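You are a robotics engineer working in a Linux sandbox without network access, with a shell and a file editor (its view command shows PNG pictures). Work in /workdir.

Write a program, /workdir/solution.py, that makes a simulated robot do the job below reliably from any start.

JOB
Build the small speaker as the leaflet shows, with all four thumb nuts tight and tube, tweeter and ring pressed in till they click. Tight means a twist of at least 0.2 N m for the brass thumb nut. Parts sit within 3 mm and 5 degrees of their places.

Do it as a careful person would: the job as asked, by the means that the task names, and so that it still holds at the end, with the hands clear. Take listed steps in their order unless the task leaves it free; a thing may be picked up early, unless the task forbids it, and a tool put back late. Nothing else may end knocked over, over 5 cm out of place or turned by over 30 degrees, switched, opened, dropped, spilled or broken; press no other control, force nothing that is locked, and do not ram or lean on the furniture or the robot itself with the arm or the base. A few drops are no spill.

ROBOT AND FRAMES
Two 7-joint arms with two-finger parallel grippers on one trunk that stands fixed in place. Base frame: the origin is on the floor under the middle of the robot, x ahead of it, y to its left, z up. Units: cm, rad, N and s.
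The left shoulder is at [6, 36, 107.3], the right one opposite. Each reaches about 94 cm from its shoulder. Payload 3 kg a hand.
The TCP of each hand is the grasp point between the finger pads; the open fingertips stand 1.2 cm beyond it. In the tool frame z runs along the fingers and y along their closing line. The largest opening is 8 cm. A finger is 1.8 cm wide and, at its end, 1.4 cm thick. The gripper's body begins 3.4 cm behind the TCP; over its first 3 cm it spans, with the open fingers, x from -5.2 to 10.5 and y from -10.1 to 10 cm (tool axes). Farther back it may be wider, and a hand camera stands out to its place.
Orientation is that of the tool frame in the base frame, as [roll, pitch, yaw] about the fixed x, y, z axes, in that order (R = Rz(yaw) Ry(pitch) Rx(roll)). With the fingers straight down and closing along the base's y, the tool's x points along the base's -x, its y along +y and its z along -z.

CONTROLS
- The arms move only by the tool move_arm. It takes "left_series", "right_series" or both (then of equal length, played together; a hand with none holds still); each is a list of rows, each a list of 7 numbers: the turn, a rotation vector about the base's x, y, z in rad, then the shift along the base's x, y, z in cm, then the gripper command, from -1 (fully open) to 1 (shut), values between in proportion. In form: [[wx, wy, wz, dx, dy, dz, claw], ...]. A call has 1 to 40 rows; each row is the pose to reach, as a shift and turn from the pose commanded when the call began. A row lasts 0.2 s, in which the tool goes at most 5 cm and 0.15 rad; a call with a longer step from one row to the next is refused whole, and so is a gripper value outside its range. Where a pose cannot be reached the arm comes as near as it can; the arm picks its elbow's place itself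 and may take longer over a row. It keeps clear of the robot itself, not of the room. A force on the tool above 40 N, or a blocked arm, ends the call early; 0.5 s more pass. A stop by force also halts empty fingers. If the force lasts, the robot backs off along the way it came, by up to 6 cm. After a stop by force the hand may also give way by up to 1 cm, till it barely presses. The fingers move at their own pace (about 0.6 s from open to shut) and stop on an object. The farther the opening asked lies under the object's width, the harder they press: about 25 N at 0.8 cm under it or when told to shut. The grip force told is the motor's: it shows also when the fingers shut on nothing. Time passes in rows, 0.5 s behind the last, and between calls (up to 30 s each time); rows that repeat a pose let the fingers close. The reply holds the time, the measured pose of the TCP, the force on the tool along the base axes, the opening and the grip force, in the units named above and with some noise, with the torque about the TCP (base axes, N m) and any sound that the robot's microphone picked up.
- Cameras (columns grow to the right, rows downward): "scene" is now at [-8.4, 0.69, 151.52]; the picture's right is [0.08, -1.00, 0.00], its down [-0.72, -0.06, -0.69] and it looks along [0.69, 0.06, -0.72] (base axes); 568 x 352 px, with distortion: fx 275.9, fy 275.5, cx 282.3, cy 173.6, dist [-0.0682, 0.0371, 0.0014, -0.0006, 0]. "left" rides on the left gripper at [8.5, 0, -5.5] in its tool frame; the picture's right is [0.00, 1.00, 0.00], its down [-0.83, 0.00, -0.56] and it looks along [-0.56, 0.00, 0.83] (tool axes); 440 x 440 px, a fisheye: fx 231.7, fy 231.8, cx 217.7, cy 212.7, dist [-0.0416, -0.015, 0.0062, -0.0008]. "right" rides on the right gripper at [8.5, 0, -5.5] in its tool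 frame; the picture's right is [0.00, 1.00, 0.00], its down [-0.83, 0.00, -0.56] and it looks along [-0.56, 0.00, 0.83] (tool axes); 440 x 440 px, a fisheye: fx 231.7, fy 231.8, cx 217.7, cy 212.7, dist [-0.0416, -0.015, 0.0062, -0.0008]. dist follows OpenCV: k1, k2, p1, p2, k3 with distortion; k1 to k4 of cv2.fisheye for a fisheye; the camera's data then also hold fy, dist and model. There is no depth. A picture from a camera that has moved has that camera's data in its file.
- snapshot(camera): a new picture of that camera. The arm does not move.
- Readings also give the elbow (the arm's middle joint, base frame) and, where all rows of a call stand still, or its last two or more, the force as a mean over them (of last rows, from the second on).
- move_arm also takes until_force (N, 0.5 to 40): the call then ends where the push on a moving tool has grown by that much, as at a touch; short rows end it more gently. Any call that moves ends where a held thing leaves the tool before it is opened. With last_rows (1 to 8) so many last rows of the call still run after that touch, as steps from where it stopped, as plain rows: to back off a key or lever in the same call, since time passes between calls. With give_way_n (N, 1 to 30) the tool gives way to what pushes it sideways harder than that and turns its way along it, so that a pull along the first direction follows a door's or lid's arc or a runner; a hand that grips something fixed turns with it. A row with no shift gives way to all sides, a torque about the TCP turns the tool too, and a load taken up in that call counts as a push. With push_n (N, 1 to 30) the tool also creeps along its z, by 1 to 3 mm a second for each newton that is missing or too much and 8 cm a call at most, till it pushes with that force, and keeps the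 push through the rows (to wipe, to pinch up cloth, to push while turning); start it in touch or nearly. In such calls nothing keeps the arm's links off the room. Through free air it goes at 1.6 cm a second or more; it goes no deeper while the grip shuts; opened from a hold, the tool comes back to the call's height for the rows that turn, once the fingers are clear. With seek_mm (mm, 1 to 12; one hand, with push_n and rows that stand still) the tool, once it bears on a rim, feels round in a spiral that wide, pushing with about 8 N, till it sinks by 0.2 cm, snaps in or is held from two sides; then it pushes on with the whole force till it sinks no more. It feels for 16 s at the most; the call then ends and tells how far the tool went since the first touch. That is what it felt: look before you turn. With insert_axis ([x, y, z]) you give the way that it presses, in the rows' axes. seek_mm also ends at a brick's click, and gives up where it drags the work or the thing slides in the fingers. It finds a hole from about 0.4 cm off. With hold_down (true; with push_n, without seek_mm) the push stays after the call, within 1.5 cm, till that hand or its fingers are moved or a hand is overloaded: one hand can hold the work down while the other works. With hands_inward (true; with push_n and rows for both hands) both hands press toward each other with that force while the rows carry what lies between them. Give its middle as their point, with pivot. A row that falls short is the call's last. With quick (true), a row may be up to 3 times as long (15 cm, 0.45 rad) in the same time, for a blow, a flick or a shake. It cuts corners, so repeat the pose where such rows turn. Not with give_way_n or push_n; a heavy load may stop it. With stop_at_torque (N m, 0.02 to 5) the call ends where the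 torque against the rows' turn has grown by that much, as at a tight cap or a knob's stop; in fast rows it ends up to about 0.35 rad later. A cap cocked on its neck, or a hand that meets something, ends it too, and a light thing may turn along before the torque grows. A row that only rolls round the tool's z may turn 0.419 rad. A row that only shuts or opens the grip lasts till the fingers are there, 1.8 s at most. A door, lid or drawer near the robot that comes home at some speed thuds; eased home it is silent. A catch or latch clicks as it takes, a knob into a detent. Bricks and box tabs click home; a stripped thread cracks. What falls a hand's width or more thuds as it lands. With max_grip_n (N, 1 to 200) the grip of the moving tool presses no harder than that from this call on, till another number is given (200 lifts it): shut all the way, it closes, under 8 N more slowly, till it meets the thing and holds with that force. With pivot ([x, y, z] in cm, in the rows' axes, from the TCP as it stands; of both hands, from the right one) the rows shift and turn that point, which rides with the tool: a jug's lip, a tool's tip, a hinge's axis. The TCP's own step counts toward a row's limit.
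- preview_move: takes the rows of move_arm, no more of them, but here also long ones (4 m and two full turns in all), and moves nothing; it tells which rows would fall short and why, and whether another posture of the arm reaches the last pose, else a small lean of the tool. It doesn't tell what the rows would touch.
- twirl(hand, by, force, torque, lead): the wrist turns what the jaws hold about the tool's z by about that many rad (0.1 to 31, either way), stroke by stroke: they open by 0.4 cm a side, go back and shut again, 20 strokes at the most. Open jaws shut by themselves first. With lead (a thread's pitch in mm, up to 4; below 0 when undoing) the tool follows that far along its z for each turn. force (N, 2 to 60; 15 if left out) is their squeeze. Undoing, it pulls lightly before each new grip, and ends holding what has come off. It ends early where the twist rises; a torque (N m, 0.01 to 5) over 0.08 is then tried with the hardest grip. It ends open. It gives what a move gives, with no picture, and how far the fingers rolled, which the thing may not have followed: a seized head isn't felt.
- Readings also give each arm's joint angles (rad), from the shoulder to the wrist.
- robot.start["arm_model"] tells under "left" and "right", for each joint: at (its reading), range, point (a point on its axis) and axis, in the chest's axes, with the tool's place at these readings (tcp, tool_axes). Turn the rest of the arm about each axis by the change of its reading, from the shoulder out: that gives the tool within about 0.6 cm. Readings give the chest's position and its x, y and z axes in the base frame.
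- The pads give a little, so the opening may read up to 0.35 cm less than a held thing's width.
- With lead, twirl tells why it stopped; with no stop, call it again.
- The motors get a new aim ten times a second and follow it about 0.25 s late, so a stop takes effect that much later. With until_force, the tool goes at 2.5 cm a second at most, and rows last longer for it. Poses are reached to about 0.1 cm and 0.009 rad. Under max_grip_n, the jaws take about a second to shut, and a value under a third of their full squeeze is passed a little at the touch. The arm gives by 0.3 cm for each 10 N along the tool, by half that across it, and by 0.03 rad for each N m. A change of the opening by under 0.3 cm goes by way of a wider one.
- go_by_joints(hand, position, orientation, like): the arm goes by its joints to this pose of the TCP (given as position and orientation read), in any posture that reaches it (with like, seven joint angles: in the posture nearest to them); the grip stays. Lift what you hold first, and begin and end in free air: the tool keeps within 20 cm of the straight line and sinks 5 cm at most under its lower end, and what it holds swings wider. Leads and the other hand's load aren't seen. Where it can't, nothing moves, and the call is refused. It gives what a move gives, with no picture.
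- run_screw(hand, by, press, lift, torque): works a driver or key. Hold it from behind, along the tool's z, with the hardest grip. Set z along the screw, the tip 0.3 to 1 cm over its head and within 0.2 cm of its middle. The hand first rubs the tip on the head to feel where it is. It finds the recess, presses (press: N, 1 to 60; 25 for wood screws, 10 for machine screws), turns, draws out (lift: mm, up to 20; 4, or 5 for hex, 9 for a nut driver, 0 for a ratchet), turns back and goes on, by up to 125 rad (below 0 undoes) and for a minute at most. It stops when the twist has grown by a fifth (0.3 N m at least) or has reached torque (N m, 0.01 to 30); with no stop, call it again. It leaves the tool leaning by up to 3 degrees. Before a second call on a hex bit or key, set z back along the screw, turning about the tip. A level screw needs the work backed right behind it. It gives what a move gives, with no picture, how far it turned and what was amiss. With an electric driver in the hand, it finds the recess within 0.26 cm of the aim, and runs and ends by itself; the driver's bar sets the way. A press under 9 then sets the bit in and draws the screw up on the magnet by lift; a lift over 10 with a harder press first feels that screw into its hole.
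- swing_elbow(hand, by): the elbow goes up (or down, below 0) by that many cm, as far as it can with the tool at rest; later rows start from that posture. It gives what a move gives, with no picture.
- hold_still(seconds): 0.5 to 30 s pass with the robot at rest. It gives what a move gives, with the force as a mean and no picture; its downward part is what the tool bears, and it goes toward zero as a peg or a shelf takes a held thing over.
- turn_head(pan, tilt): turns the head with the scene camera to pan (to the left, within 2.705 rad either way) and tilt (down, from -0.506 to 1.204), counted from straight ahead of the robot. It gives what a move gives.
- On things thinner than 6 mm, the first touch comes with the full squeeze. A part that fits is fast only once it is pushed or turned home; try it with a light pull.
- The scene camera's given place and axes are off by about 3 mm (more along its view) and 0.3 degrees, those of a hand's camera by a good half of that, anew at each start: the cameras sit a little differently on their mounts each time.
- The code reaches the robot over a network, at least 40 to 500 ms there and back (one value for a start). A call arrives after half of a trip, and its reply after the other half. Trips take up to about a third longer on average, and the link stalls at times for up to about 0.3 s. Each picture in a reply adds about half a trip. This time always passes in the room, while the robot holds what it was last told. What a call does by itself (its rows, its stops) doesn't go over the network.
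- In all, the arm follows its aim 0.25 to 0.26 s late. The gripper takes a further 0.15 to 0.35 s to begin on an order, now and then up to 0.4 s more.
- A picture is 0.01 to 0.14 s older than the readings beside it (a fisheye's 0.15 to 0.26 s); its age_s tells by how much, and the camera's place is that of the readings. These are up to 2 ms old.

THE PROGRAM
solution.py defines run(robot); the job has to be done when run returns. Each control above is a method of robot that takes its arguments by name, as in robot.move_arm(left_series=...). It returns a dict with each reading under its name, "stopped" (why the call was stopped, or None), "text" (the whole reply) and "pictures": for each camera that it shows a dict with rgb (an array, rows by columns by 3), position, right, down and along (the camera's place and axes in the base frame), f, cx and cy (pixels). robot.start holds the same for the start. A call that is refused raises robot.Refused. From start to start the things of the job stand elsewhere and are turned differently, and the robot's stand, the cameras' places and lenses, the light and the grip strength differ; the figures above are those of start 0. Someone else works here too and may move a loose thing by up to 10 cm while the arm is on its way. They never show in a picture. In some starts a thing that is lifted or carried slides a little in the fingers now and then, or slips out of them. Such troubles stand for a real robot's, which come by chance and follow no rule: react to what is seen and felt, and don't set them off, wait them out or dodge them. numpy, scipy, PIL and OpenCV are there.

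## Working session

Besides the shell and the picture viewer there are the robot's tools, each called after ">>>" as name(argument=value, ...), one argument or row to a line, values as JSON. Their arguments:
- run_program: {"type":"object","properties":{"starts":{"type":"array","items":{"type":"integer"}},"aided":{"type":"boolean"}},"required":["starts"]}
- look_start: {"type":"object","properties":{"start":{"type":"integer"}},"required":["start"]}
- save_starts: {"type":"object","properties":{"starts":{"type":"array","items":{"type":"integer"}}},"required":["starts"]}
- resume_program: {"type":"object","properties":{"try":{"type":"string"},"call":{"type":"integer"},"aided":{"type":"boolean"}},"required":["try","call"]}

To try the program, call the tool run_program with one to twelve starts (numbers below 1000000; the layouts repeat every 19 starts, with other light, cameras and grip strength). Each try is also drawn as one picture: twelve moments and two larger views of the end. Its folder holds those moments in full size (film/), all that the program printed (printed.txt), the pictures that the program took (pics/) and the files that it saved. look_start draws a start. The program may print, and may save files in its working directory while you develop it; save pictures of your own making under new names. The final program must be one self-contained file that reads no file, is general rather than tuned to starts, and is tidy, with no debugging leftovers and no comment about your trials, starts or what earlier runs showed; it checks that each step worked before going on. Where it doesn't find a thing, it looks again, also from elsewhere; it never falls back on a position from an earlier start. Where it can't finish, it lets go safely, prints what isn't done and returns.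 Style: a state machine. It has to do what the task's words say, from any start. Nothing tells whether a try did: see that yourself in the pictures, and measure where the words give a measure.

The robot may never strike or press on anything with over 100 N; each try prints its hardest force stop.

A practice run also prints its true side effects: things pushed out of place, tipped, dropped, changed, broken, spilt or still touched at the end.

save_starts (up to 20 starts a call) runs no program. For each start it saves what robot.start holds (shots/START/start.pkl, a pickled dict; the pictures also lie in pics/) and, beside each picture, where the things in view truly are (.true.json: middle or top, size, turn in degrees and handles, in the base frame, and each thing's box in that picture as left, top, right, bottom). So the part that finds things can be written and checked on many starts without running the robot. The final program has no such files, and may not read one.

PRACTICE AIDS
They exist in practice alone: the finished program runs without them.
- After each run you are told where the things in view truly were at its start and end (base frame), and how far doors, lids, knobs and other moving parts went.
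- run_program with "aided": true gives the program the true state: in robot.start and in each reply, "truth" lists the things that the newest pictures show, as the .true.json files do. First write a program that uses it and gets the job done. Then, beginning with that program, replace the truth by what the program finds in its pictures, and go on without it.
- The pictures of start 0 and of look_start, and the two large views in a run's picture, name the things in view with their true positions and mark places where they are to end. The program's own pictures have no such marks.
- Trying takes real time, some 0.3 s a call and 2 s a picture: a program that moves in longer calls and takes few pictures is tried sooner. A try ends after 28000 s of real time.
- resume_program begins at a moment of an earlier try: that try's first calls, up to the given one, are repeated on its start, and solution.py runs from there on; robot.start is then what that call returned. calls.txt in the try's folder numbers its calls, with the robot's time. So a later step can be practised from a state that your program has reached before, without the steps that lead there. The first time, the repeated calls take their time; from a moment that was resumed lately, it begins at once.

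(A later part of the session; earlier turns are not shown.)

```bash
cd /workdir && cat dev/src/60_arms.py dev/src/70_bench.py
```

```text
# ---------------------------------------------------------------- the arms

UPPER_ARM, FOREARM = 32.7, 39.3
REACH = 71.2  # cm from the shoulder to the wrist, a little short of the stretched arm
BACK_BEND = 0.38  # rad that the wrist is asked to bend up from the forearm's line
GIVE = 0.05  # cm that the tool gives along its axis for each N
ROLL = 2.45  # rad that the last joint is asked to turn to either side
ELBOW_UP = [-0.1, -0.6, 0.0, 2.6, 0.0, 1.1, -0.1]  # joint angles of an arm at rest


class Trouble(Exception):
    """A step did not go as it should."""


def tool_pose(p, yaw=0.0, lean=(0, 0, 0)):
    """Fingers down, turned by yaw, then leaned by a level rotation vector."""
    return Pose(p, turn(lean) @ turn(UP * yaw) @ DOWN)


class Arm:
    """One arm with its gripper and its camera."""

    def __init__(self, robot, readings, side):
        self.robot = robot
        self.readings = readings
        self.side = side
        self.sign = 1 if side == "left" else -1
        self.shoulder = np.array([6.0, 36.0 * self.sign, 107.3])
        self.camera = Camera()
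        self.opening = 8.0
        self.load = None
        self.held = None
        self.held_gap = 0.0
        self.rest = tool_pose([42, 40 * self.sign, 108])
        self.aim = self.pose
        self.doubt = 0.5

    @property
    def pose(self):
        roll, pitch, yaw = self.readings[self.side + "_orientation"]
        return Pose(self.readings[self.side + "_position"], turn(UP * yaw) @ turn(EY * pitch) @ turn(EX * roll))

    @property
    def gap(self):
        return self.readings[self.side + "_finger_gap"]

    @property
    def force(self):
        return np.array(self.readings[self.side + "_force"], float)

    @property
    def twist(self):
        """The torque against a clockwise turn, as seen from above."""
        return self.readings[self.side + "_ft_torque"][2]

    @property
    def splay(self):
        """How far the elbow has drifted aside from the upright plane through shoulder and wrist."""
        return abs((self.readings[self.side + "_elbow"] - self.shoulder) @ self.outward(self.wrist(self.pose)))

    def call(self, control, **arguments):
        reply = getattr(self.robot, control)(**arguments)
        self.readings.update((key, value) for key, value in reply.items() if key != "pictures")
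        sounds = str(reply.get("heard", ""))
        self.readings["clicks"] += sounds.count("snap") - sounds.count("pop")
        if control == "move_arm":
            self.follow_aim(np.array(arguments[self.side + "_series"])[:, :6], reply["stopped"], arguments)
        if self.load and (self.gap < self.held_gap - 0.7 or "left the tool" in str(reply.get("stopped"))):
            part, self.load = self.load, None
            part.last_seen = self.pose.p
            raise Trouble(f"the {part.kind.name} slipped out of the fingers")
        return reply

    def follow_aim(self, rows, stopped, options):
        """Keep track of the commanded pose: rows count from it, and the measured pose scatters about it."""
        pose = self.pose
        steps = np.vstack(np.linspace(np.vstack([0 * rows[0], rows[:-1]]), rows, 16)) if stopped else rows[-1:]
        aim = min((self.aim.turned(step[:3]).shifted(step[3:]) for step in steps), key=pose.distance_to)
        if "push_n" in options:
            aim = aim.shifted(aim.axis * (aim.local(pose.p)[2] + GIVE * max(0, -self.force @ aim.axis)))
        if "seek_mm" in options or "now the measured" in str(stopped) or pose.distance_to(aim) > 0.7:
            aim, self.doubt = pose, 0.5
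        elif rows.any() and not stopped and norm(self.force) < 2.5:
            aim, self.doubt = aim.toward(pose, self.doubt), max(0.12, self.doubt / (1 + self.doubt))
        self.aim = aim

    def lean_and_yaw(self, pose):
        """The tool's lean, and its yaw as the wrist has to turn for it."""
        lean = swing(-UP, pose.axis)
        middle = -0.95 * self.sign
        return lean, middle + wrap(Pose(R=turn(-lean) @ pose.R @ DOWN).yaw - middle)

    def wrist(self, pose):
        """The place of the wrist's joint, which lies beside the tool's axis, toward the shoulder."""
        back = pose.p - 20.7 * pose.axis
        return back + 8.8 * unit((self.shoulder - back) @ (np.eye(3) - np.outer(pose.axis, pose.axis)))

    def spare_reach(self, pose):
        return REACH - np.linalg.norm(self.wrist(pose) - self.shoulder, axis=-1)

    def bearing(self, point):
        return math.atan2(point[1] - self.shoulder[1], point[0] - self.shoulder[0])

    def outward(self, point):
        """The axis of the lean that brings the wrist nearer to the shoulder."""
        return np.cross(unit(flat(point - self.shoulder)), UP)

    def middle_yaw(self, point):
        """The tool's yaw at this point when the last joint stands in the middle of its range."""
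        return self.bearing(point) - self.sign * math.pi / 4

    def wrist_bend(self, pose):
        """The angle from the forearm's line down to the tool's axis, with the elbow up."""
        line = self.wrist(pose) - self.shoulder
        span = norm(line)
        forearm = math.acos((span ** 2 + FOREARM ** 2 - UPPER_ARM ** 2) / (2 * FOREARM * span)) - math.asin(line[2] / span) + 0.21
        return math.atan2(-pose.axis[2], pose.axis @ unit(flat(line))) - forearm

    def reaches(self, pose):
        lean, yaw = self.lean_and_yaw(pose)
        return (abs(yaw - self.middle_yaw(pose.p)) < ROLL + 0.2 - 0.7 * norm(lean) and self.spare_reach(pose) > 0
                and self.wrist_bend(pose) > -BACK_BEND)

    def within_reach(self, pose):
        while self.spare_reach(pose) < 1 and norm(flat(self.shoulder - pose.p)) > 30:
            pose = pose.shifted(unit(flat(self.shoulder - pose.p)))
        return pose

    def way(self, start, goals, pace=4.0):
        """Poses from the start through the goals, one for each row."""
        poses = []
        for a, b in zip([start, *goals], goals):
            (lean_a, yaw_a), (lean_b, yaw_b) = self.lean_and_yaw(a), self.lean_and_yaw(b)
            angle = norm(lean_b - lean_a) + abs(yaw_b - yaw_a)
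            count = max(1, math.ceil(max(norm(b.p - a.p) / pace, angle / min(0.14, pace / 8)) - 0.01))
            poses += [tool_pose(a.p + (b.p - a.p) * s, yaw_a + (yaw_b - yaw_a) * s, lean_a + (lean_b - lean_a) * s)
                      for s in np.arange(1, count + 1) / count]
        return poses

    def row(self, rotation=(0, 0, 0), shift=(0, 0, 0)):
        return [float(value) for value in (*rotation, *shift, 1 - self.opening / 4)]

    def rows(self, poses):
        """As many of the poses as one call takes."""
        start = self.aim
        near = itertools.takewhile(lambda pose: start.angle_to(pose) < 2.9, poses[:40])
        return [self.row(turn_of(pose.R @ start.R.T), pose.p - start.p) for pose in near]

    def play(self, rows, **options):
        return self.call("move_arm", **{self.side + "_series": rows}, **options)

    def move(self, *goals, pace=4.0, rest=0, **options):
        """Go through the goals; gives why the move was stopped, or None."""
        poses = self.way(self.aim, goals, pace)
        poses += poses[-1:] * rest
        while True:
            rows = self.rows(poses)
            stopped = self.play(rows, **options)["stopped"]
            if not stopped and "push_n" not in options and self.pose.distance_to(poses[len(rows) - 1]) > 1:
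                raise Trouble("the arm fell short of its goal")
            poses = self.way(self.aim, poses[len(rows):], pace)
            if stopped or not poses:
                return stopped

    def feel(self, goal, pace=0.5, force=4):
        """Go toward the goal till something is touched."""
        return self.move(goal, pace=pace, until_force=force)

    def raise_elbow(self):
        """At rest, turn the elbow back on top, where the shoulder has room to turn both ways."""
        with contextlib.suppress(self.robot.Refused):
            self.call("go_by_joints", hand=self.side, position=self.readings[self.side + "_position"],
                      orientation=self.readings[self.side + "_orientation"], like=ELBOW_UP)
            self.aim, self.doubt = self.pose, 0.5

    def roll_rows(self, angle, step=0.4, shift=(0, 0, 0)):
        """Rows that turn the upright tool by this angle, clockwise as seen from above."""
        count = math.ceil(abs(angle) / step)
        return [self.row(-UP * angle * (k + 1) / count, shift) for k in range(count)]

    def grip(self, opening, **options):
        self.opening = min(8.0, max(0.0, opening))
        self.play([self.row()], **options)

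    def take(self, part, held):
        self.load, self.held, self.held_gap, part.pose = part, held, self.gap, None

    def look(self):
        return View(self.call("snapshot", camera=self.side)["pictures"][self.side], self.camera, self.gap)


# ---------------------------------------------------------------- what is known of the bench

class Terrain:
    """The heights of the table and of the given bodies, on a grid in the frame of the mat."""

    CELL = 0.25
    HALF = np.array([50.0, 65.0])

    def __init__(self, mat, bodies):
        self.mat = mat
        x, y = np.meshgrid(*(np.arange(-h, h, self.CELL, np.float32) for h in self.HALF), indexing="ij")
        leaflet = np.clip((x - MAT.high[0] - 3.5) * 2, 0, 29) * (abs(y) < 24)
        heights = (mat.p[2] + MAT.low[2] + leaflet).astype(np.float32)
        for solid, pose in [(MAT, mat), *bodies]:
            cells = self._cells(pose(list(itertools.product(*zip(solid.low, solid.high)))))
            patch = tuple(slice(c.min(), c.max() + 1) for c in cells)
            eye = pose(solid.middle) + UP * 500
            rays = unit(mat(np.c_[x[patch].ravel(), y[patch].ravel(), 0 * x[patch].ravel()]) - eye)
            tops = eye[2] + rays[:, 2] * solid.cast(pose.local(eye), rays @ pose.R)[0]
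            heights[patch] = np.maximum(heights[patch], tops.reshape(x[patch].shape))
        self.maps = {0: heights}

    def _cells(self, points):
        places = np.clip(self.mat.local(points)[..., :2] + self.HALF, 0, 2 * self.HALF - self.CELL)
        return tuple(np.moveaxis(np.round(places / self.CELL).astype(int), -1, 0))

    def height(self, points, margin=0.0):
        """The highest ground within the margin of each point; with a margin below 0, the lowest."""
        cells = round(margin / self.CELL)
        if cells not in self.maps:
            disc = cv2.getStructuringElement(cv2.MORPH_ELLIPSE, (2 * abs(cells) + 1,) * 2)
            self.maps[cells] = (cv2.dilate if cells > 0 else cv2.erode)(self.maps[0], disc)
        return self.maps[cells][self._cells(points)]

    def room(self, points, margin):
        return (points[..., 2] - self.height(points, margin)).min(-1)

    def grid(self, middle, half, cell):
        """Points on the ground about the middle."""
        runs = (np.arange(-h, h + cell / 2, cell) for h in np.broadcast_to(half, 2))
        points = middle + np.stack(np.meshgrid(*runs, [0.0], indexing="ij"), -1)[:, :, 0] @ self.mat.R.T
        points[..., 2] = self.height(points)
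        return points


class Part:
    """A loose part; its pose is None while it has not been found."""

    def __init__(self, kind):
        self.kind = kind
        self.pose = None
        self.last_seen = None


class Step:
    """A step of the leaflet: a kind of part and its place in the cabinet's frame."""

    def __init__(self, name, x, y, z):
        self.kind = KINDS[name]
        self.place = Pose([x, y, z])
        self.done = False
        self.title = " ".join([["right", "left"][y > 0]] * (y != 0) + [["front", "rear"][x > 0]] * (name == "nut") + [name])

    def misfit(self, cabinet, pose):
        """How far a part at this pose is from its place: 1 at 3 mm or at 5 degrees."""
        off = (cabinet @ self.place).inverse() @ pose
        middle = self.kind.solid.middle
        angle = max(off.tilt, 0 if self.kind.round else abs(wrap(off.yaw, self.kind.period)))
        return max(norm(off(middle) - middle) / 0.3, angle / math.radians(5))


def leaflet():
    bays = (BAY_Y, -BAY_Y)
    return [Step("board", 0, 0, 1.6), *[Step("pad", 0, y, FLOOR) for y in bays], Step("baffle", 0, 0, RIM),
            *[Step("gasket", 0, -y, 8.9) for y in bays], *[Step("woofer", 0, y, 5.83) for y in bays],
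            *[Step("nut", -x, -y, 10.08) for x, y in STUDS], Step("tube", TUBE_X, 0, 5.3),
            Step("tweeter", TWEETER_X, 0, 7.3), Step("ring", TWEETER_X, 0, 9.82)]


CLOSED_CABINET = Solid(
    *CABINET.shapes[:2], *[(*shape[:4], shape[4] + RIM, shape[5] + RIM, *shape[6:]) for shape in BAFFLE.shapes[:5]],
    *[rod(STEEL, 0.3, RIM, STUD_TOP, x, y) for x, y in STUDS], step=0.4)
TABLE = np.array([24.0, 49.0])  # how far from the mat's middle parts are looked for
ON_GROUND = stiffness((1.0, 1.0, 0.001), (0.0001, 0.0001, 0.3))


class Bench:
    """The mat, the cabinet with what has been fitted, and the loose parts."""

    def __init__(self):
        self.mat = None
        self.cabinet = None
        self.steps = leaflet()
        self.parts = [Part(step.kind) for step in self.steps]

    def loose(self, name):
        return [part for part in self.parts if part.kind.name == name]

    def part_for(self, step):
        """A part for this step: one at its place, else one still to be found, else the outermost on its side."""
        def rank(part):
            if not part.pose:
                return 1, 0
            spot = self.cabinet.local(part.pose.p)
            return 2 * (norm(flat(spot - step.place.p)) > 2), -spot[1] * step.place.p[1]

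        return min(self.loose(step.kind.name), key=rank)

    @property
    def closed(self):
        return not self.loose("baffle")

    @property
    def housing(self):
        return CLOSED_CABINET if self.closed else CABINET

    @property
    def fittings(self):
        """(solid, place) of the fitted parts that show."""
        inside = (BOARD, PAD, BAFFLE) if self.closed else ()
        return [(step.kind.solid, step.place) for step in self.steps if step.done and step.kind.solid not in inside]

    def loose_bodies(self, *without):
        return [(part.kind.solid, part.pose) for part in self.parts if part.pose and part not in without]

    def bodies(self, *without):
        """(solid, pose) of the housing, of the fitted parts, and of the loose ones but for those given."""
        return ([(self.housing, self.cabinet)] + [(solid, self.cabinet @ place) for solid, place in self.fittings]
                + self.loose_bodies(*without))

    def carries(self, part):
        """Whether the part lies in or on the cabinet."""
        return (abs(self.cabinet.local(part.pose(part.kind.solid.middle))) < CABINET.high)[:2].all()

    def terrain(self, *without):
        return Terrain(self.mat, self.bodies(*without))

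    def find_from_afar(self, view):
        """Find the baffle by its two large holes, then the cabinet and the mat; False if they don't show."""
        found = []
        grey = view.rgb.min(2)
        for level in range(70, 220, 20):
            contours, tree = cv2.findContours((grey > level).astype(np.uint8), cv2.RETR_CCOMP, cv2.CHAIN_APPROX_NONE)
            holes = [(cv2.moments(c), tree[0, k, 3]) for k, c in enumerate(contours) if tree[0, k, 3] >= 0]
            holes = [(view.rays([m["m10"] / m["m00"], m["m01"] / m["m00"]]), k) for m, k in holes if 35 < m["m00"] < 500]
            for (a, j), (b, k) in itertools.combinations(holes, 2):
                a, b = a / -a[2], b / -b[2]
                depth = 2 * BAY_Y / norm(a - b)
                if j == k and 40 < depth < 120:
                    middle = view.pose.p + depth * (a + b) / 2 - UP * BAFFLE.high[2]
                    pose = standing(middle, wrap(math.atan2(b[0] - a[0], a[1] - b[1]), math.pi))
                    pose = fit(BAFFLE, pose, [view], belief=LEVEL)
                    found.append((edge_support(BAFFLE, pose, [view]), pose))
        support, baffle = max(found, key=lambda pair: pair[0], default=(0, None))
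        if support < 0.45:
            return False
        others = [(BAFFLE, baffle)]
        turns = [baffle.R @ turn(UP * a) for a in (-0.15, 0, 0.15)]
        for solid, behind in ((CABINET, (15, 21)), (MAT, (5, 12))):
            best = max(best_pose(solid, turns, baffle([x, y, solid.low[2] - MAT.high[2]]), [view], others, radius=5,
                                 heights=(0,), keep=1, belief=ON_GROUND, grain=0.7) for x in behind for y in (-6, 0, 6))
            if best.edges < 0.3:
                return False
            others.append((solid, best.pose))
        self.loose("baffle")[0].pose, self.cabinet, self.mat = (pose for _, pose in others)
        return True

    def settle(self, part, sighting, views):
        """The part's pose, laid flat on the ground below it where the pictures allow that."""
        solid, pose = part.kind.solid, sighting.pose
        if pose.tilt > 2.4 and part.kind.colour in (RED, BLUE):
            pose = overturned(solid, pose)
        if 0.3 < pose.tilt < math.pi - 0.3:
            return pose
        R = pose.turned(swing(pose.axis, UP * np.sign(pose.axis[2]))).R
        ground = self.terrain(part)
        outline = resting(solid, R, flat(sighting.middle))(solid.creases[0])
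        rise = ground.height(outline) - outline[:, 2]
        even = np.ptp(ground.height(outline)) < 0.1
        best, least = pose, sighting.score - abs(sighting.score) * (0.2 if even else 0.04)
        for z in {round(float(rise.max()), 2), round(float(ground.height(sighting.middle)), 2)}:
            lying = resting(solid, R, np.append(sighting.middle[:2], z))
            level = Sighting(solid, fit(solid, lying, views, self.bodies(part), ON_GROUND), views, self.bodies(part))
            if level.score > least:
                best, least = level.pose, level.score
        return best

    def hints(self, kind, views, middle, half, on_top):
        """Spots worth a closer look: beside the known things or, with on_top, also on those that it can be told from."""
        bodies = self.bodies()
        alike = [part.pose for part in self.parts if part.kind.solid is not BAFFLE and kind.colour not in VIVID]
        ground = Terrain(self.mat, [(solid, pose) for solid, pose in bodies if on_top and pose not in alike])
        grid = ground.grid(middle, half, 0.5)
        open_ground = np.ones(grid.shape[:2], bool)
        for solid, pose in bodies:
            if not on_top or pose in alike or solid is kind.solid:
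                open_ground &= (abs(pose.local(grid) - solid.middle) > solid.high - solid.middle + [0.4, 0.4, 2]).any(2)
        return blobs(kind, views, grid, open_ground, bodies)

    def find_parts(self, views, middle, half, kinds, on_top=False):
        """Look in the views for the missing parts of these kinds, up to half from the middle."""
        for kind in kinds:
            missing = [part for part in self.loose(kind.name) if not part.pose]
            if not missing:
                continue
            others, ground = self.bodies(), self.terrain()
            found, taken = [], [pose(solid.middle) for solid, pose in others if solid is kind.solid]
            for spot in self.hints(kind, views, middle, half, on_top)[:len(missing) + (3 if kind.colour in VIVID else 10)]:
                near = sorted((view for view in views if view.shows(spot[None] + UP, others)[0]),
                              key=lambda view: norm(view.pose.p - spot))
                if near and sum(sighting.good for sighting in found) < len(missing):
                    sighting = identify(kind, spot, near[:3], others, thorough=False)
                    outline = sighting.pose(kind.solid.creases[0])
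                    borne = ground.room(outline, 1) < 1.5 and ground.room(outline, -1) > -1.5
                    if sighting.fair and borne and all(norm(sighting.middle - middle) > 0.8 * kind.width for middle in taken):
                        found.append(sighting)
                        taken.append(sighting.middle)
            for part, sighting in zip(missing, sorted(found, key=lambda sighting: -sighting.edges - sighting.colour)):
                part.pose = sighting.pose

    def follow_parts(self, views, middle, *without):
        """Find anew those parts about the middle whose places the views show empty."""
        for part in self.parts:
            solid, before = part.kind.solid, part.pose
            if not before or part in without or solid is BAFFLE or norm(flat(before.p - middle)) > 20:
                continue
            seen = sight(solid, before, views, self.bodies(part))
            if seen.shown > 0.6 and not seen.fair or seen.good and norm(seen.middle - before(solid.middle)) > 0.5:
                part.pose = None
                self.find_parts(views, before.p, 12, [part.kind])
                part.pose = part.pose or before
```

```bash
cd /workdir && cat dev/wrap.py dev/fakes.sh dev/rr.sh dev/tr.sh dev/cut.sh dev/un.py dev/t_f.py dev/mk.sh dev/xD.py
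```

```text
# ================================================================ development wrapper (not in the final file)
import pickle as _pickle, time as _time, traceback as _tb, builtins as _bi, resource as _res
np.set_printoptions(precision=2, suppress=True, linewidth=200)
_LOG = [None]; _DROP = float(__import__("os").environ.get("DROP", 0))
def log(*a):
    _bi.print(*a, file=_LOG[0], flush=True)
def print(*a):
    log('PRINT', *a)
    if not hasattr(_bi, '_quiet') or str(a[0]).startswith(('The sp', 'Not done')): _bi.print(str(a[0])[:40] if hasattr(_bi, '_quiet') else a[0])
def _pr(p): return None if p is None else (p.p, p.R)
def _ps(p): return '%s yaw%.0f tilt%.1f' % (p.p, math.degrees(p.yaw), math.degrees(p.tilt))
class _Proxy:
    def __init__(s, robot): s.r = robot; s.start = {k: v for k, v in robot.start.items() if k != 'truth'}; s.Refused = robot.Refused; s.n = 0; s.pic = 0; s.job = None; s.rec = open('rec.pkl', 'wb'); s.truth = []; s.state = ''
    def dump(s):
        j = s.job; b = j.bench
        return dict(state=s.state, mat=_pr(b.mat), cabinet=_pr(b.cabinet), done=[t.done for t in b.steps], parts=[(p.kind.name, _pr(p.pose)) for p in b.parts], part=b.parts.index(j.part) if j.part in b.parts else None,
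                    arm=j.arm.side, arms={a.side: dict(seat=_pr(a.camera.seat), white=a.camera.white, gap=a.gap, pose=_pr(a.pose), held=_pr(a.held) if a.load else None) for a in j.arms})
    def __getattr__(s, name):
        def f(**k):
            a = s.job.arm
            d = ' '.join('%s[%d]%s' % (x[0], len(v), np.array(v[-1])) if 'series' in x else '%s=%s' % (x, v) for x, v in k.items())
            if _DROP and name == 'move_arm' and s.state == 'carry' and a.load and len(k) == 1:
                key, = k; rows = np.array(k[key]); part = a.load
                if 'rng' not in vars(s): s.rng = np.random.default_rng(int(abs(s.start['left_position'][0] * 1000 + s.start['pictures']['scene']['f'] * 1000))); s.seen = set(); s.first = s.rng.integers(0, 12)
                if id(part) not in s.seen and norm(rows[-1, 3:5]) > 8:
                    s.seen.add(id(part))
                    if s.rng.random() < _DROP * dict(board=0.3, nut=0.3, pad=0.7, woofer=0.7).get(part.kind.name, 1):
                        far = np.linalg.norm(rows[:, 3:5], axis=1); i = max(0, int(np.argmax(far >= s.rng.uniform(0, 1) * far[-1])) - 2)
                        rows[i:i + 3, 6] = 1 - min(8, a.gap + 1.2) / 4; rows = rows[:i + 3]; rows = np.vstack([rows] + [np.append(rows[-1, :6], 1)] * 6)[:40]
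                        k = {key: rows.tolist()}; log('PRINT FORCED', part.kind.name)
            try: r = getattr(s.r, name)(**k)
            except s.Refused as e: log('   REFUSED', name, d, e); raise
            s.n += 1
            for side in s.job.arms:
                if side.side + '_series' in k: a = side
            T = r.pop('truth', None)
            if r.get('pictures'):
                s.pic += 1; s.truth = T or []
                c, p = next(iter(r['pictures'].items()))
                _pickle.dump(dict(n=s.n, pic=s.pic, cam=c, png=cv2.imencode('.png', np.asarray(p['rgb'], np.uint8))[1], picture={x: v for x, v in p.items() if x != 'rgb'}, truth=T, **s.dump()), s.rec); s.rec.flush()
                log('   %d pic %d %s' % (s.n, s.pic, c))
            elif a.side + '_position' in r:
                g = lambda x: np.array(r[a.side + '_' + x])
                log('   %d t%.0f %s %s -> %s F%s T%.2f gap%.2f/%.0f j7 %.2f sp%.0f %s %s' % (s.n, r['t'], name[:5], d, g('position'), g('force'), g('ft_torque')[2], g('finger_gap'), g('gripper_force'), g('joint angles')[6], abs((g('elbow') - a.shoulder) @ a.outward(g('position'))), 'STOP ' + r['stopped'] if r['stopped'] else '', 'HEARD %s' % r['heard'] if 'heard' in r else ''),
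                    '|'.join(l for l in r['text'].split('\n') if l and not l.startswith(('left', 'right', 't:', 'chest', 'head', 'truth', 'stopped', 'heard')))[:300])
            return r
        return f
def _true(px, name, point):
    n = 'crossover' if name == 'board' else name
    c = [t for t in px.truth if n in t['name'].split()]
    return min(c, key=lambda t: norm(point - t['centre'])) if c else None
def _cmp(px, name, solid, pose):
    m = pose(solid.middle); t = _true(px, name, m)
    return '%s %s' % (name, _ps(pose)) + (' ERR %s tilt %s dyaw %.0f' % (m - t['centre'], t['tilt'], wrap(math.degrees(pose.yaw) - t['yaw'] - 90, 180)) if t else '')
_fp = Bench.follow_parts
def _follow(self, views, *a):
    old = [p.pose for p in self.parts]; t = _time.process_time(); _fp(self, views, *a)
    log('      follow cpu %.1f' % (_time.process_time() - t), *['FOLLOWED %s %s -> %s' % (p.kind.name, o and _ps(o), _ps(p.pose)) for p, o in zip(self.parts, old) if p.pose is not o])
Bench.follow_parts = _follow
def run(robot):
    _LOG[0] = open('log.txt', 'w'); px = _Proxy(robot); job = px.job = Job(px); depth = [0]
    def spy(name):
        inner = getattr(job, name)
        def f(*a, **k):
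            if not depth[0]:
                px.state = name; log('== %s [%s] t%.0f cpu%.0f' % (name, job.step.title if job.step else '', job.readings['t'], _time.process_time()))
            depth[0] += 1
            try: r = inner(*a, **k)
            finally: depth[0] -= 1
            if name == 'sight_part': log('      sight', r, _cmp(px, job.part.kind.name, job.part.kind.solid, job.part.pose) if job.part.pose else '')
            if name == 'sight_load' and job.arm.load: log('      load', _cmp(px, job.arm.load.kind.name, job.arm.load.kind.solid, job.arm.pose @ job.arm.held), 'held', job.arm.held.p, job.arm.held.axis)
            if name in ('sight_cabinet', 'calibrate_camera'): log('      cab', r, _cmp(px, 'cabinet', CABINET, job.bench.cabinet))
            if name == 'plan_grasp' and r: log('      grasp', r.arm.side, r.pose.p, 'lean,yaw', *np.round(np.append(*r.arm.lean_and_yaw(r.pose))[[0, 1, 3]], 2), 'open %.1f direct %s cost %.2f' % (r.opening, r.direct, r.cost), job.part.kind.name, *([] if r.ready else ['SHIFT', r.shift, 'BLOCK', [b.kind.name for b in r.blockers]]))
            if name in ('survey', 'search'):
                for p in job.bench.parts if name == 'survey' else [job.part]: log('      part', p.kind.name, p.pose and _ps(p.pose))

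            return r
        setattr(job, name, f)
    for name in [n for n, v in vars(Job).items() if callable(v) and n not in ('run', '__init__', 'begin_step')]: spy(name)
    try: job.run()
    except Exception: print(_tb.format_exc()[-900:])
    print('t %.0f calls %d pics %d cpu %.0f mem %.0f' % (job.readings['t'], px.n, px.pic, _time.process_time(), _res.getrusage(0).ru_maxrss / 1e3))
def _stop_after(n):
    inner = Job.choose
    Job.choose = lambda self: self.finish if sum(s.done for s in self.bench.steps) >= n else inner(self)
#!/bin/bash
# fakes.sh "starts" [opts]
export OMP_NUM_THREADS=1 OPENBLAS_NUM_THREADS=1; cd /workdir/dev; S=$1; shift
echo $S | tr ' ' '\n' | xargs -P2 -I{} sh -c "timeout 700 python fake.py {} $* > /tmp/fake/out{}.txt 2>&1"
for i in $S; do tail -n +2 /tmp/fake/out$i.txt | uniq -c | cut -c6-130 | sed 's/^ 1 //' | tr '\n' ';'; echo " slides $(grep -c '== slide' /tmp/fake/$i/log.txt) setdowns $(grep -A3 '== set_down' /tmp/fake/$i/log.txt | grep -o 'load [a-z]*' | cut -c6- | tr '\n' ' ')"; done
#!/bin/bash
export OMP_NUM_THREADS=1; cd /workdir/dev; a=$1; b=$2; shift; shift; m=$(( (a+b)/2 ))
(timeout 560 python t_right.py $a $m $* > /tmp/r1.txt 2>&1 &  timeout 560 python t_right.py $m $b $* > /tmp/r2.txt 2>&1; wait); cat /tmp/r1.txt /tmp/r2.txt | cut -c1-300 | sort -k2,2 > /tmp/r.txt
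grep -E " ok +sd[0-2] +t " /tmp/r.txt | awk '{print $2 "@" substr($3,5) $5}' | sort | uniq -c | awk '{printf "%s*%s ",$2,$1}'; echo; grep -vE " ok +sd[0-2] +t " /tmp/r.txt
#!/bin/bash
# troubles of a run
for d in /workdir/runs/$1_start*; do echo -n "${d##*_}: "; grep PRINT $d/log.txt | cut -c7-70 | sed -E 's/Not done.*/NOT DONE/; s/ the / /g; s/right /R /; s/left /L /; s/ calls.*//' | uniq -c | sed -E 's/^ +1 //; s/^ +//' | tr '\n' ';'; echo " slides $(grep -c '== slide' $d/log.txt) setdowns $(grep -c '== set_down' $d/log.txt) nudges $(grep -c '== nudge' $d/log.txt) seeks $(grep -c seek_mm $d/log.txt) $(grep -o "HEARD [a-z, ]*" $d/log.txt | cut -c7- | tr -d '\n')"; done
#!/bin/bash
# cut.sh run start 'regex' n [skip]
awk "/$3/{c++} c>${5:-0}" /workdir/runs/$1_start$2/log.txt | head -$4 | sed -E 's/ +/ /g; s/\[ /[/g; s/move_ //; s/the force on the tool changed by as much as was asked/force/; s/until_force/uf/; s/-?0\. /0 /g; s/ T-?0\.0[0-4]//' | cut -c1-${W:-190}
"""rebuild a Job from an unaided run's pictures: j,V=load(folder)"""
from rec import *
from rec import _Rob
import glob,json,sys
def load(d):
    j=Job(_Rob()); b=j.bench; cams={a.side:a.camera for a in j.arms}; cams['scene']=Camera()
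    fs=sorted(f for f in glob.glob(d+'/pics/*.json') if '/000_' not in f)
    def V(f,gap=8.0):
        if isinstance(f,int): f,=[x for x in fs if '/%03d_'%f in x[len(d):]]
        p=json.load(open(f)); p['rgb']=cv2.imread(f[:-4]+'png')[:,:,::-1]; s=f[:-5].split('_')[-1]
        return View(p,cams[s],None if s=='scene' else gap)
    b.find_from_afar(V(fs[0])); zs=[]; sv=[]
    for s in('right','left'):
        a=[f for f in fs if s in f]; vs=[V(f) for f in a[:5]]; B=b.loose('baffle')[0]; bp=B.pose
        seen=best_pose(BAFFLE,[bp.R,bp.R@turn(UP*math.pi)],bp.p,vs[1:4],radius=2,heights=(-1.6,-.8,0,.8),belief=LEVEL)
        c=fit(CABINET,b.cabinet.shifted(seen.pose.p-bp.p),vs,belief=ON_GROUND,reaches=(8,4))
        c,p=calibrate(cams[s],vs,[(CABINET,c),(BAFFLE,seen.pose)]); balance(cams[s],vs,p); zs.append(c.p[2])
        b.mat=b.mat.shifted(c.p-b.cabinet.p); b.cabinet,B.pose=c,p; sv+=[V(f) for f in a[5:9]]
    b.cabinet=b.cabinet.levelled().at_height(np.mean(zs)); b.mat=fit(MAT,b.mat.at_height(np.mean(zs)),sv,b.bodies(),ON_GROUND)
    b.find_parts(sv,b.mat.p,TABLE,KINDS.values())
    for a in j.arms: put(j,a,a.rest)
    return j,V
def put(j,a,P,gap=8.0):
    R=P.R; j.readings.update({a.side+'_position':P.p,a.side+'_orientation':[math.atan2(R[2,1],R[2,2]),-math.asin(R[2,0]),P.yaw],a.side+'_finger_gap':gap,a.side+'_elbow':a.shoulder}); a.aim=P
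def done(j,n):
    b=j.bench
    for s in b.steps[:n]:
        if not s.done: b.parts.remove(b.part_for(s)); s.done=True
    j.step=b.steps[n]; j.part=b.part_for(j.step)
def ps(p): return '%s yaw%.0f tilt%.1f'%(p.p,math.degrees(p.yaw),math.degrees(p.tilt))
from un import *
j,V=load('/workdir/runs/033_start313'); b=j.bench; done(j,0); old=[p.pose for p in b.parts]
for pics in ((54,57),(65,67),(79,81),(91,93),(99,101)):
    for p,o in zip(b.parts,old): p.pose=o
    vs=[V(k) for k in pics]; s=sight(BOARD,j.part.pose,vs,b.bodies(j.part)); l=Sighting(BOARD,s.pose,vs[-1:],b.bodies(j.part)); ok=j.sight_part(vs); t=time.time(); b.follow_parts(vs,old[0].p,j.part)
    print(pics,ok,'e%.2f c%.2f last %.2f %.2f'%(s.edges,s.colour,l.edges,l.colour),'%.1fs'%(time.time()-t),[(p.kind.name,ps(p.pose)) for p,o in zip(b.parts,old) if p.pose and p.pose is not o])
    if ok: g=j.plan_grasp(); print('   ',g.arm.side,g.opening,g.direct,[x.kind.name for x in g.blockers])
mont([draw(V(k),[(BOARD,old[0])],size=300,pad=60) for k in (81,91,93,99)],'/tmp/m.png',4)
#!/bin/bash
# experiment build: mk.sh script.py
cd /workdir/dev; cat src/[1-6]*.py xlib.py $1 > ../solution.py

def run(robot):
    R = {**robot.start, "clicks": 0}; a = Arm(robot, R, "right"); l = Arm(robot, R, "left"); a.opening = 0
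    def show(tag, r=None, a=a):
        extra = '|'.join(x for x in R['text'].split('\n') if x and not x.startswith(('left_', 'right_', 't:', 'chest', 'head')))[:330]
        print(tag, 't%.0f' % R['t'], np.round(a.pose.p, 1), np.round(R[a.side + '_joint angles'], 2), np.round(R[a.side + '_elbow']), extra)
    def go(tag, *P, a=a):
        try: a.move(*P)
        except Trouble as e: tag += ' SHORT'
        show(tag, a=a)
    def home(tag, a, like):
        try: a.call('go_by_joints', hand=a.side, position=R[a.side + '_position'], orientation=R[a.side + '_orientation'], like=like); a.aim = a.pose; show(tag, a=a)
        except robot.Refused as e: print(tag, 'refused', e)
    show('start'); show('left', a=l)
    print([j['range'] for j in robot.start['arm_model']['right']['joints']] if 'arm_model' in robot.start and 'joints' in robot.start['arm_model']['right'] else '')
    G = Pose([73.8, 4.5, 89], a.pose.R)
    go('carry', a.pose.at_height(90), G)
    try: a.call('swing_elbow', hand='right', by=15); a.aim = a.pose; show('swing')
    except robot.Refused as e: print('refused', e)
    go('again', G)
    go('rest', a.pose.at_height(100), a.rest)
    home('home', a, [-0.1, -0.45, 0, 2.4, 0, 1.2, -0.1])
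    go('goal', G.at_height(100), G)
    for k in range(3):
        go('w1', a.pose.at_height(92), tool_pose([66, -30, 88], 2.2))
        go('w2', tool_pose([70, -5, 92], -0.5))
        go('rest', a.pose.at_height(100), a.rest)
    home('home', a, [-0.1, -0.45, 0, 2.4, 0, 1.2, -0.1])
    go('w3', tool_pose([60, -20, 100], 0.5))
    home('home at work', a, [0.3, 0.3, 0, 1.9, 0, 0.95, -0.2])
    home('left home', l, [0.1, -0.45, 0, 2.4, 0, 1.2, 0.1])
```

```bash
cd /workdir && export OMP_NUM_THREADS=1 && time dev/fakes.sh "0 13" 2>&1 | tail -30
```

```text
The speaker is built.;t 936 calls 483 pics 94 cpu 79 mem 256;0 warn [] loose []; slides 3 setdowns nut tube 
The speaker is built.;t 981 calls 506 pics 98 cpu 96 mem 256;13 warn [] loose []; slides 2 setdowns nut nut nut tweeter 
real	1m36.666s
user	2m51.452s
sys	0m3.364s
```

```bash
cd /workdir && export OMP_NUM_THREADS=1 && grep -h "follow cpu" /tmp/fake/0/log.txt /tmp/fake/13/log.txt | cut -c1-200 | tr '\n' ';' | sed 's/ *follow cpu//g'; echo; time dev/fakes.sh "9 5 3 6" move slip 2>&1 | tail -30; grep -h FOLLOWED /tmp/fake/{9,5,3,6}/log.txt | cut -c1-250
```

```text
 0.1; 0.1; 0.2; 0.0; 0.1; 0.1; 0.1; 0.0; 0.1; 0.0; 0.0; 0.0; 0.0; 0.0; 0.0; 0.0; 0.0; 0.0; 0.1; 0.3 FOLLOWED nut [62.17 41.62 73.06] yaw-0 tilt11.3 -> [62.   40.56 73.61] yaw0 tilt37.4; 0.1; 0.0; 0.1; 0.1; 0.0; 0.1; 0.0; 0.0; 0.1; 0.1; 0.1; 0.0; 0.0; 0.0; 0.0; 0.0; 0.0; 0.0; 0.0;
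board: the fingers did not shut on the board as planned;board: the board is not where it was;board: the board slipped out of the fingers;left pad: the fingers did not shut on the pad as planned;left pad: the pad is not where it was;baffle: the baffle slipped out of the fingers;The speaker is built.;t 982 calls 505 pics 105 cpu 93 mem 254;9 warn [] loose []; slides 1 setdowns 
board: the board is not where it was;right rear nut: the nut slipped out of the fingers;left front nut: the nut slipped out of the fingers;The speaker is built.;t 1135 calls 594 pics 119 cpu 129 mem 257;5 warn [] loose []; slides 4 setdowns board board woofer nut nut tube 
baffle: the baffle slipped out of the fingers;right gasket: the woofer is not where it was;right gasket: the gasket is not where it was; 3 right gasket: a gasket is nowhere to be seen;Not done: right gasket, left gasket, left woofer, right woofer, right front nut, right rear nut, left front nut, left rear;t 483 calls 270 pics 98 cpu 60 mem 256;3 warn [] loose ['fibre gasket', 'small woofer', 'fibre gasket', 'small woofer', 'brass thumb nut', 'brass thumb nut', 'br; slides 1 setdowns board 
left woofer: the woofer slipped out of the fingers;tweeter: the tweeter slipped out of the fingers;The speaker is built.;t 1005 calls 515 pics 104 cpu 92 mem 254;6 warn ['hit dome tweeter'] loose []; slides 5 setdowns nut tweeter 
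      follow cpu 0.3 FOLLOWED nut [52.68 34.64 72.89] yaw-0 tilt10.7 -> [52.71 34.41 73.31] yaw-0 tilt5.4
      follow cpu 0.2 FOLLOWED nut [55.71 22.88 73.66] yaw-0 tilt12.4 -> [49.25 18.03 72.93] yaw0 tilt2.2
      follow cpu 0.3 FOLLOWED nut [58.81 43.75 72.84] yaw-0 tilt8.9 -> [58.72 43.4  73.32] yaw-0 tilt3.0
real	3m47.462s
user	6m10.105s
sys	0m4.187s
```

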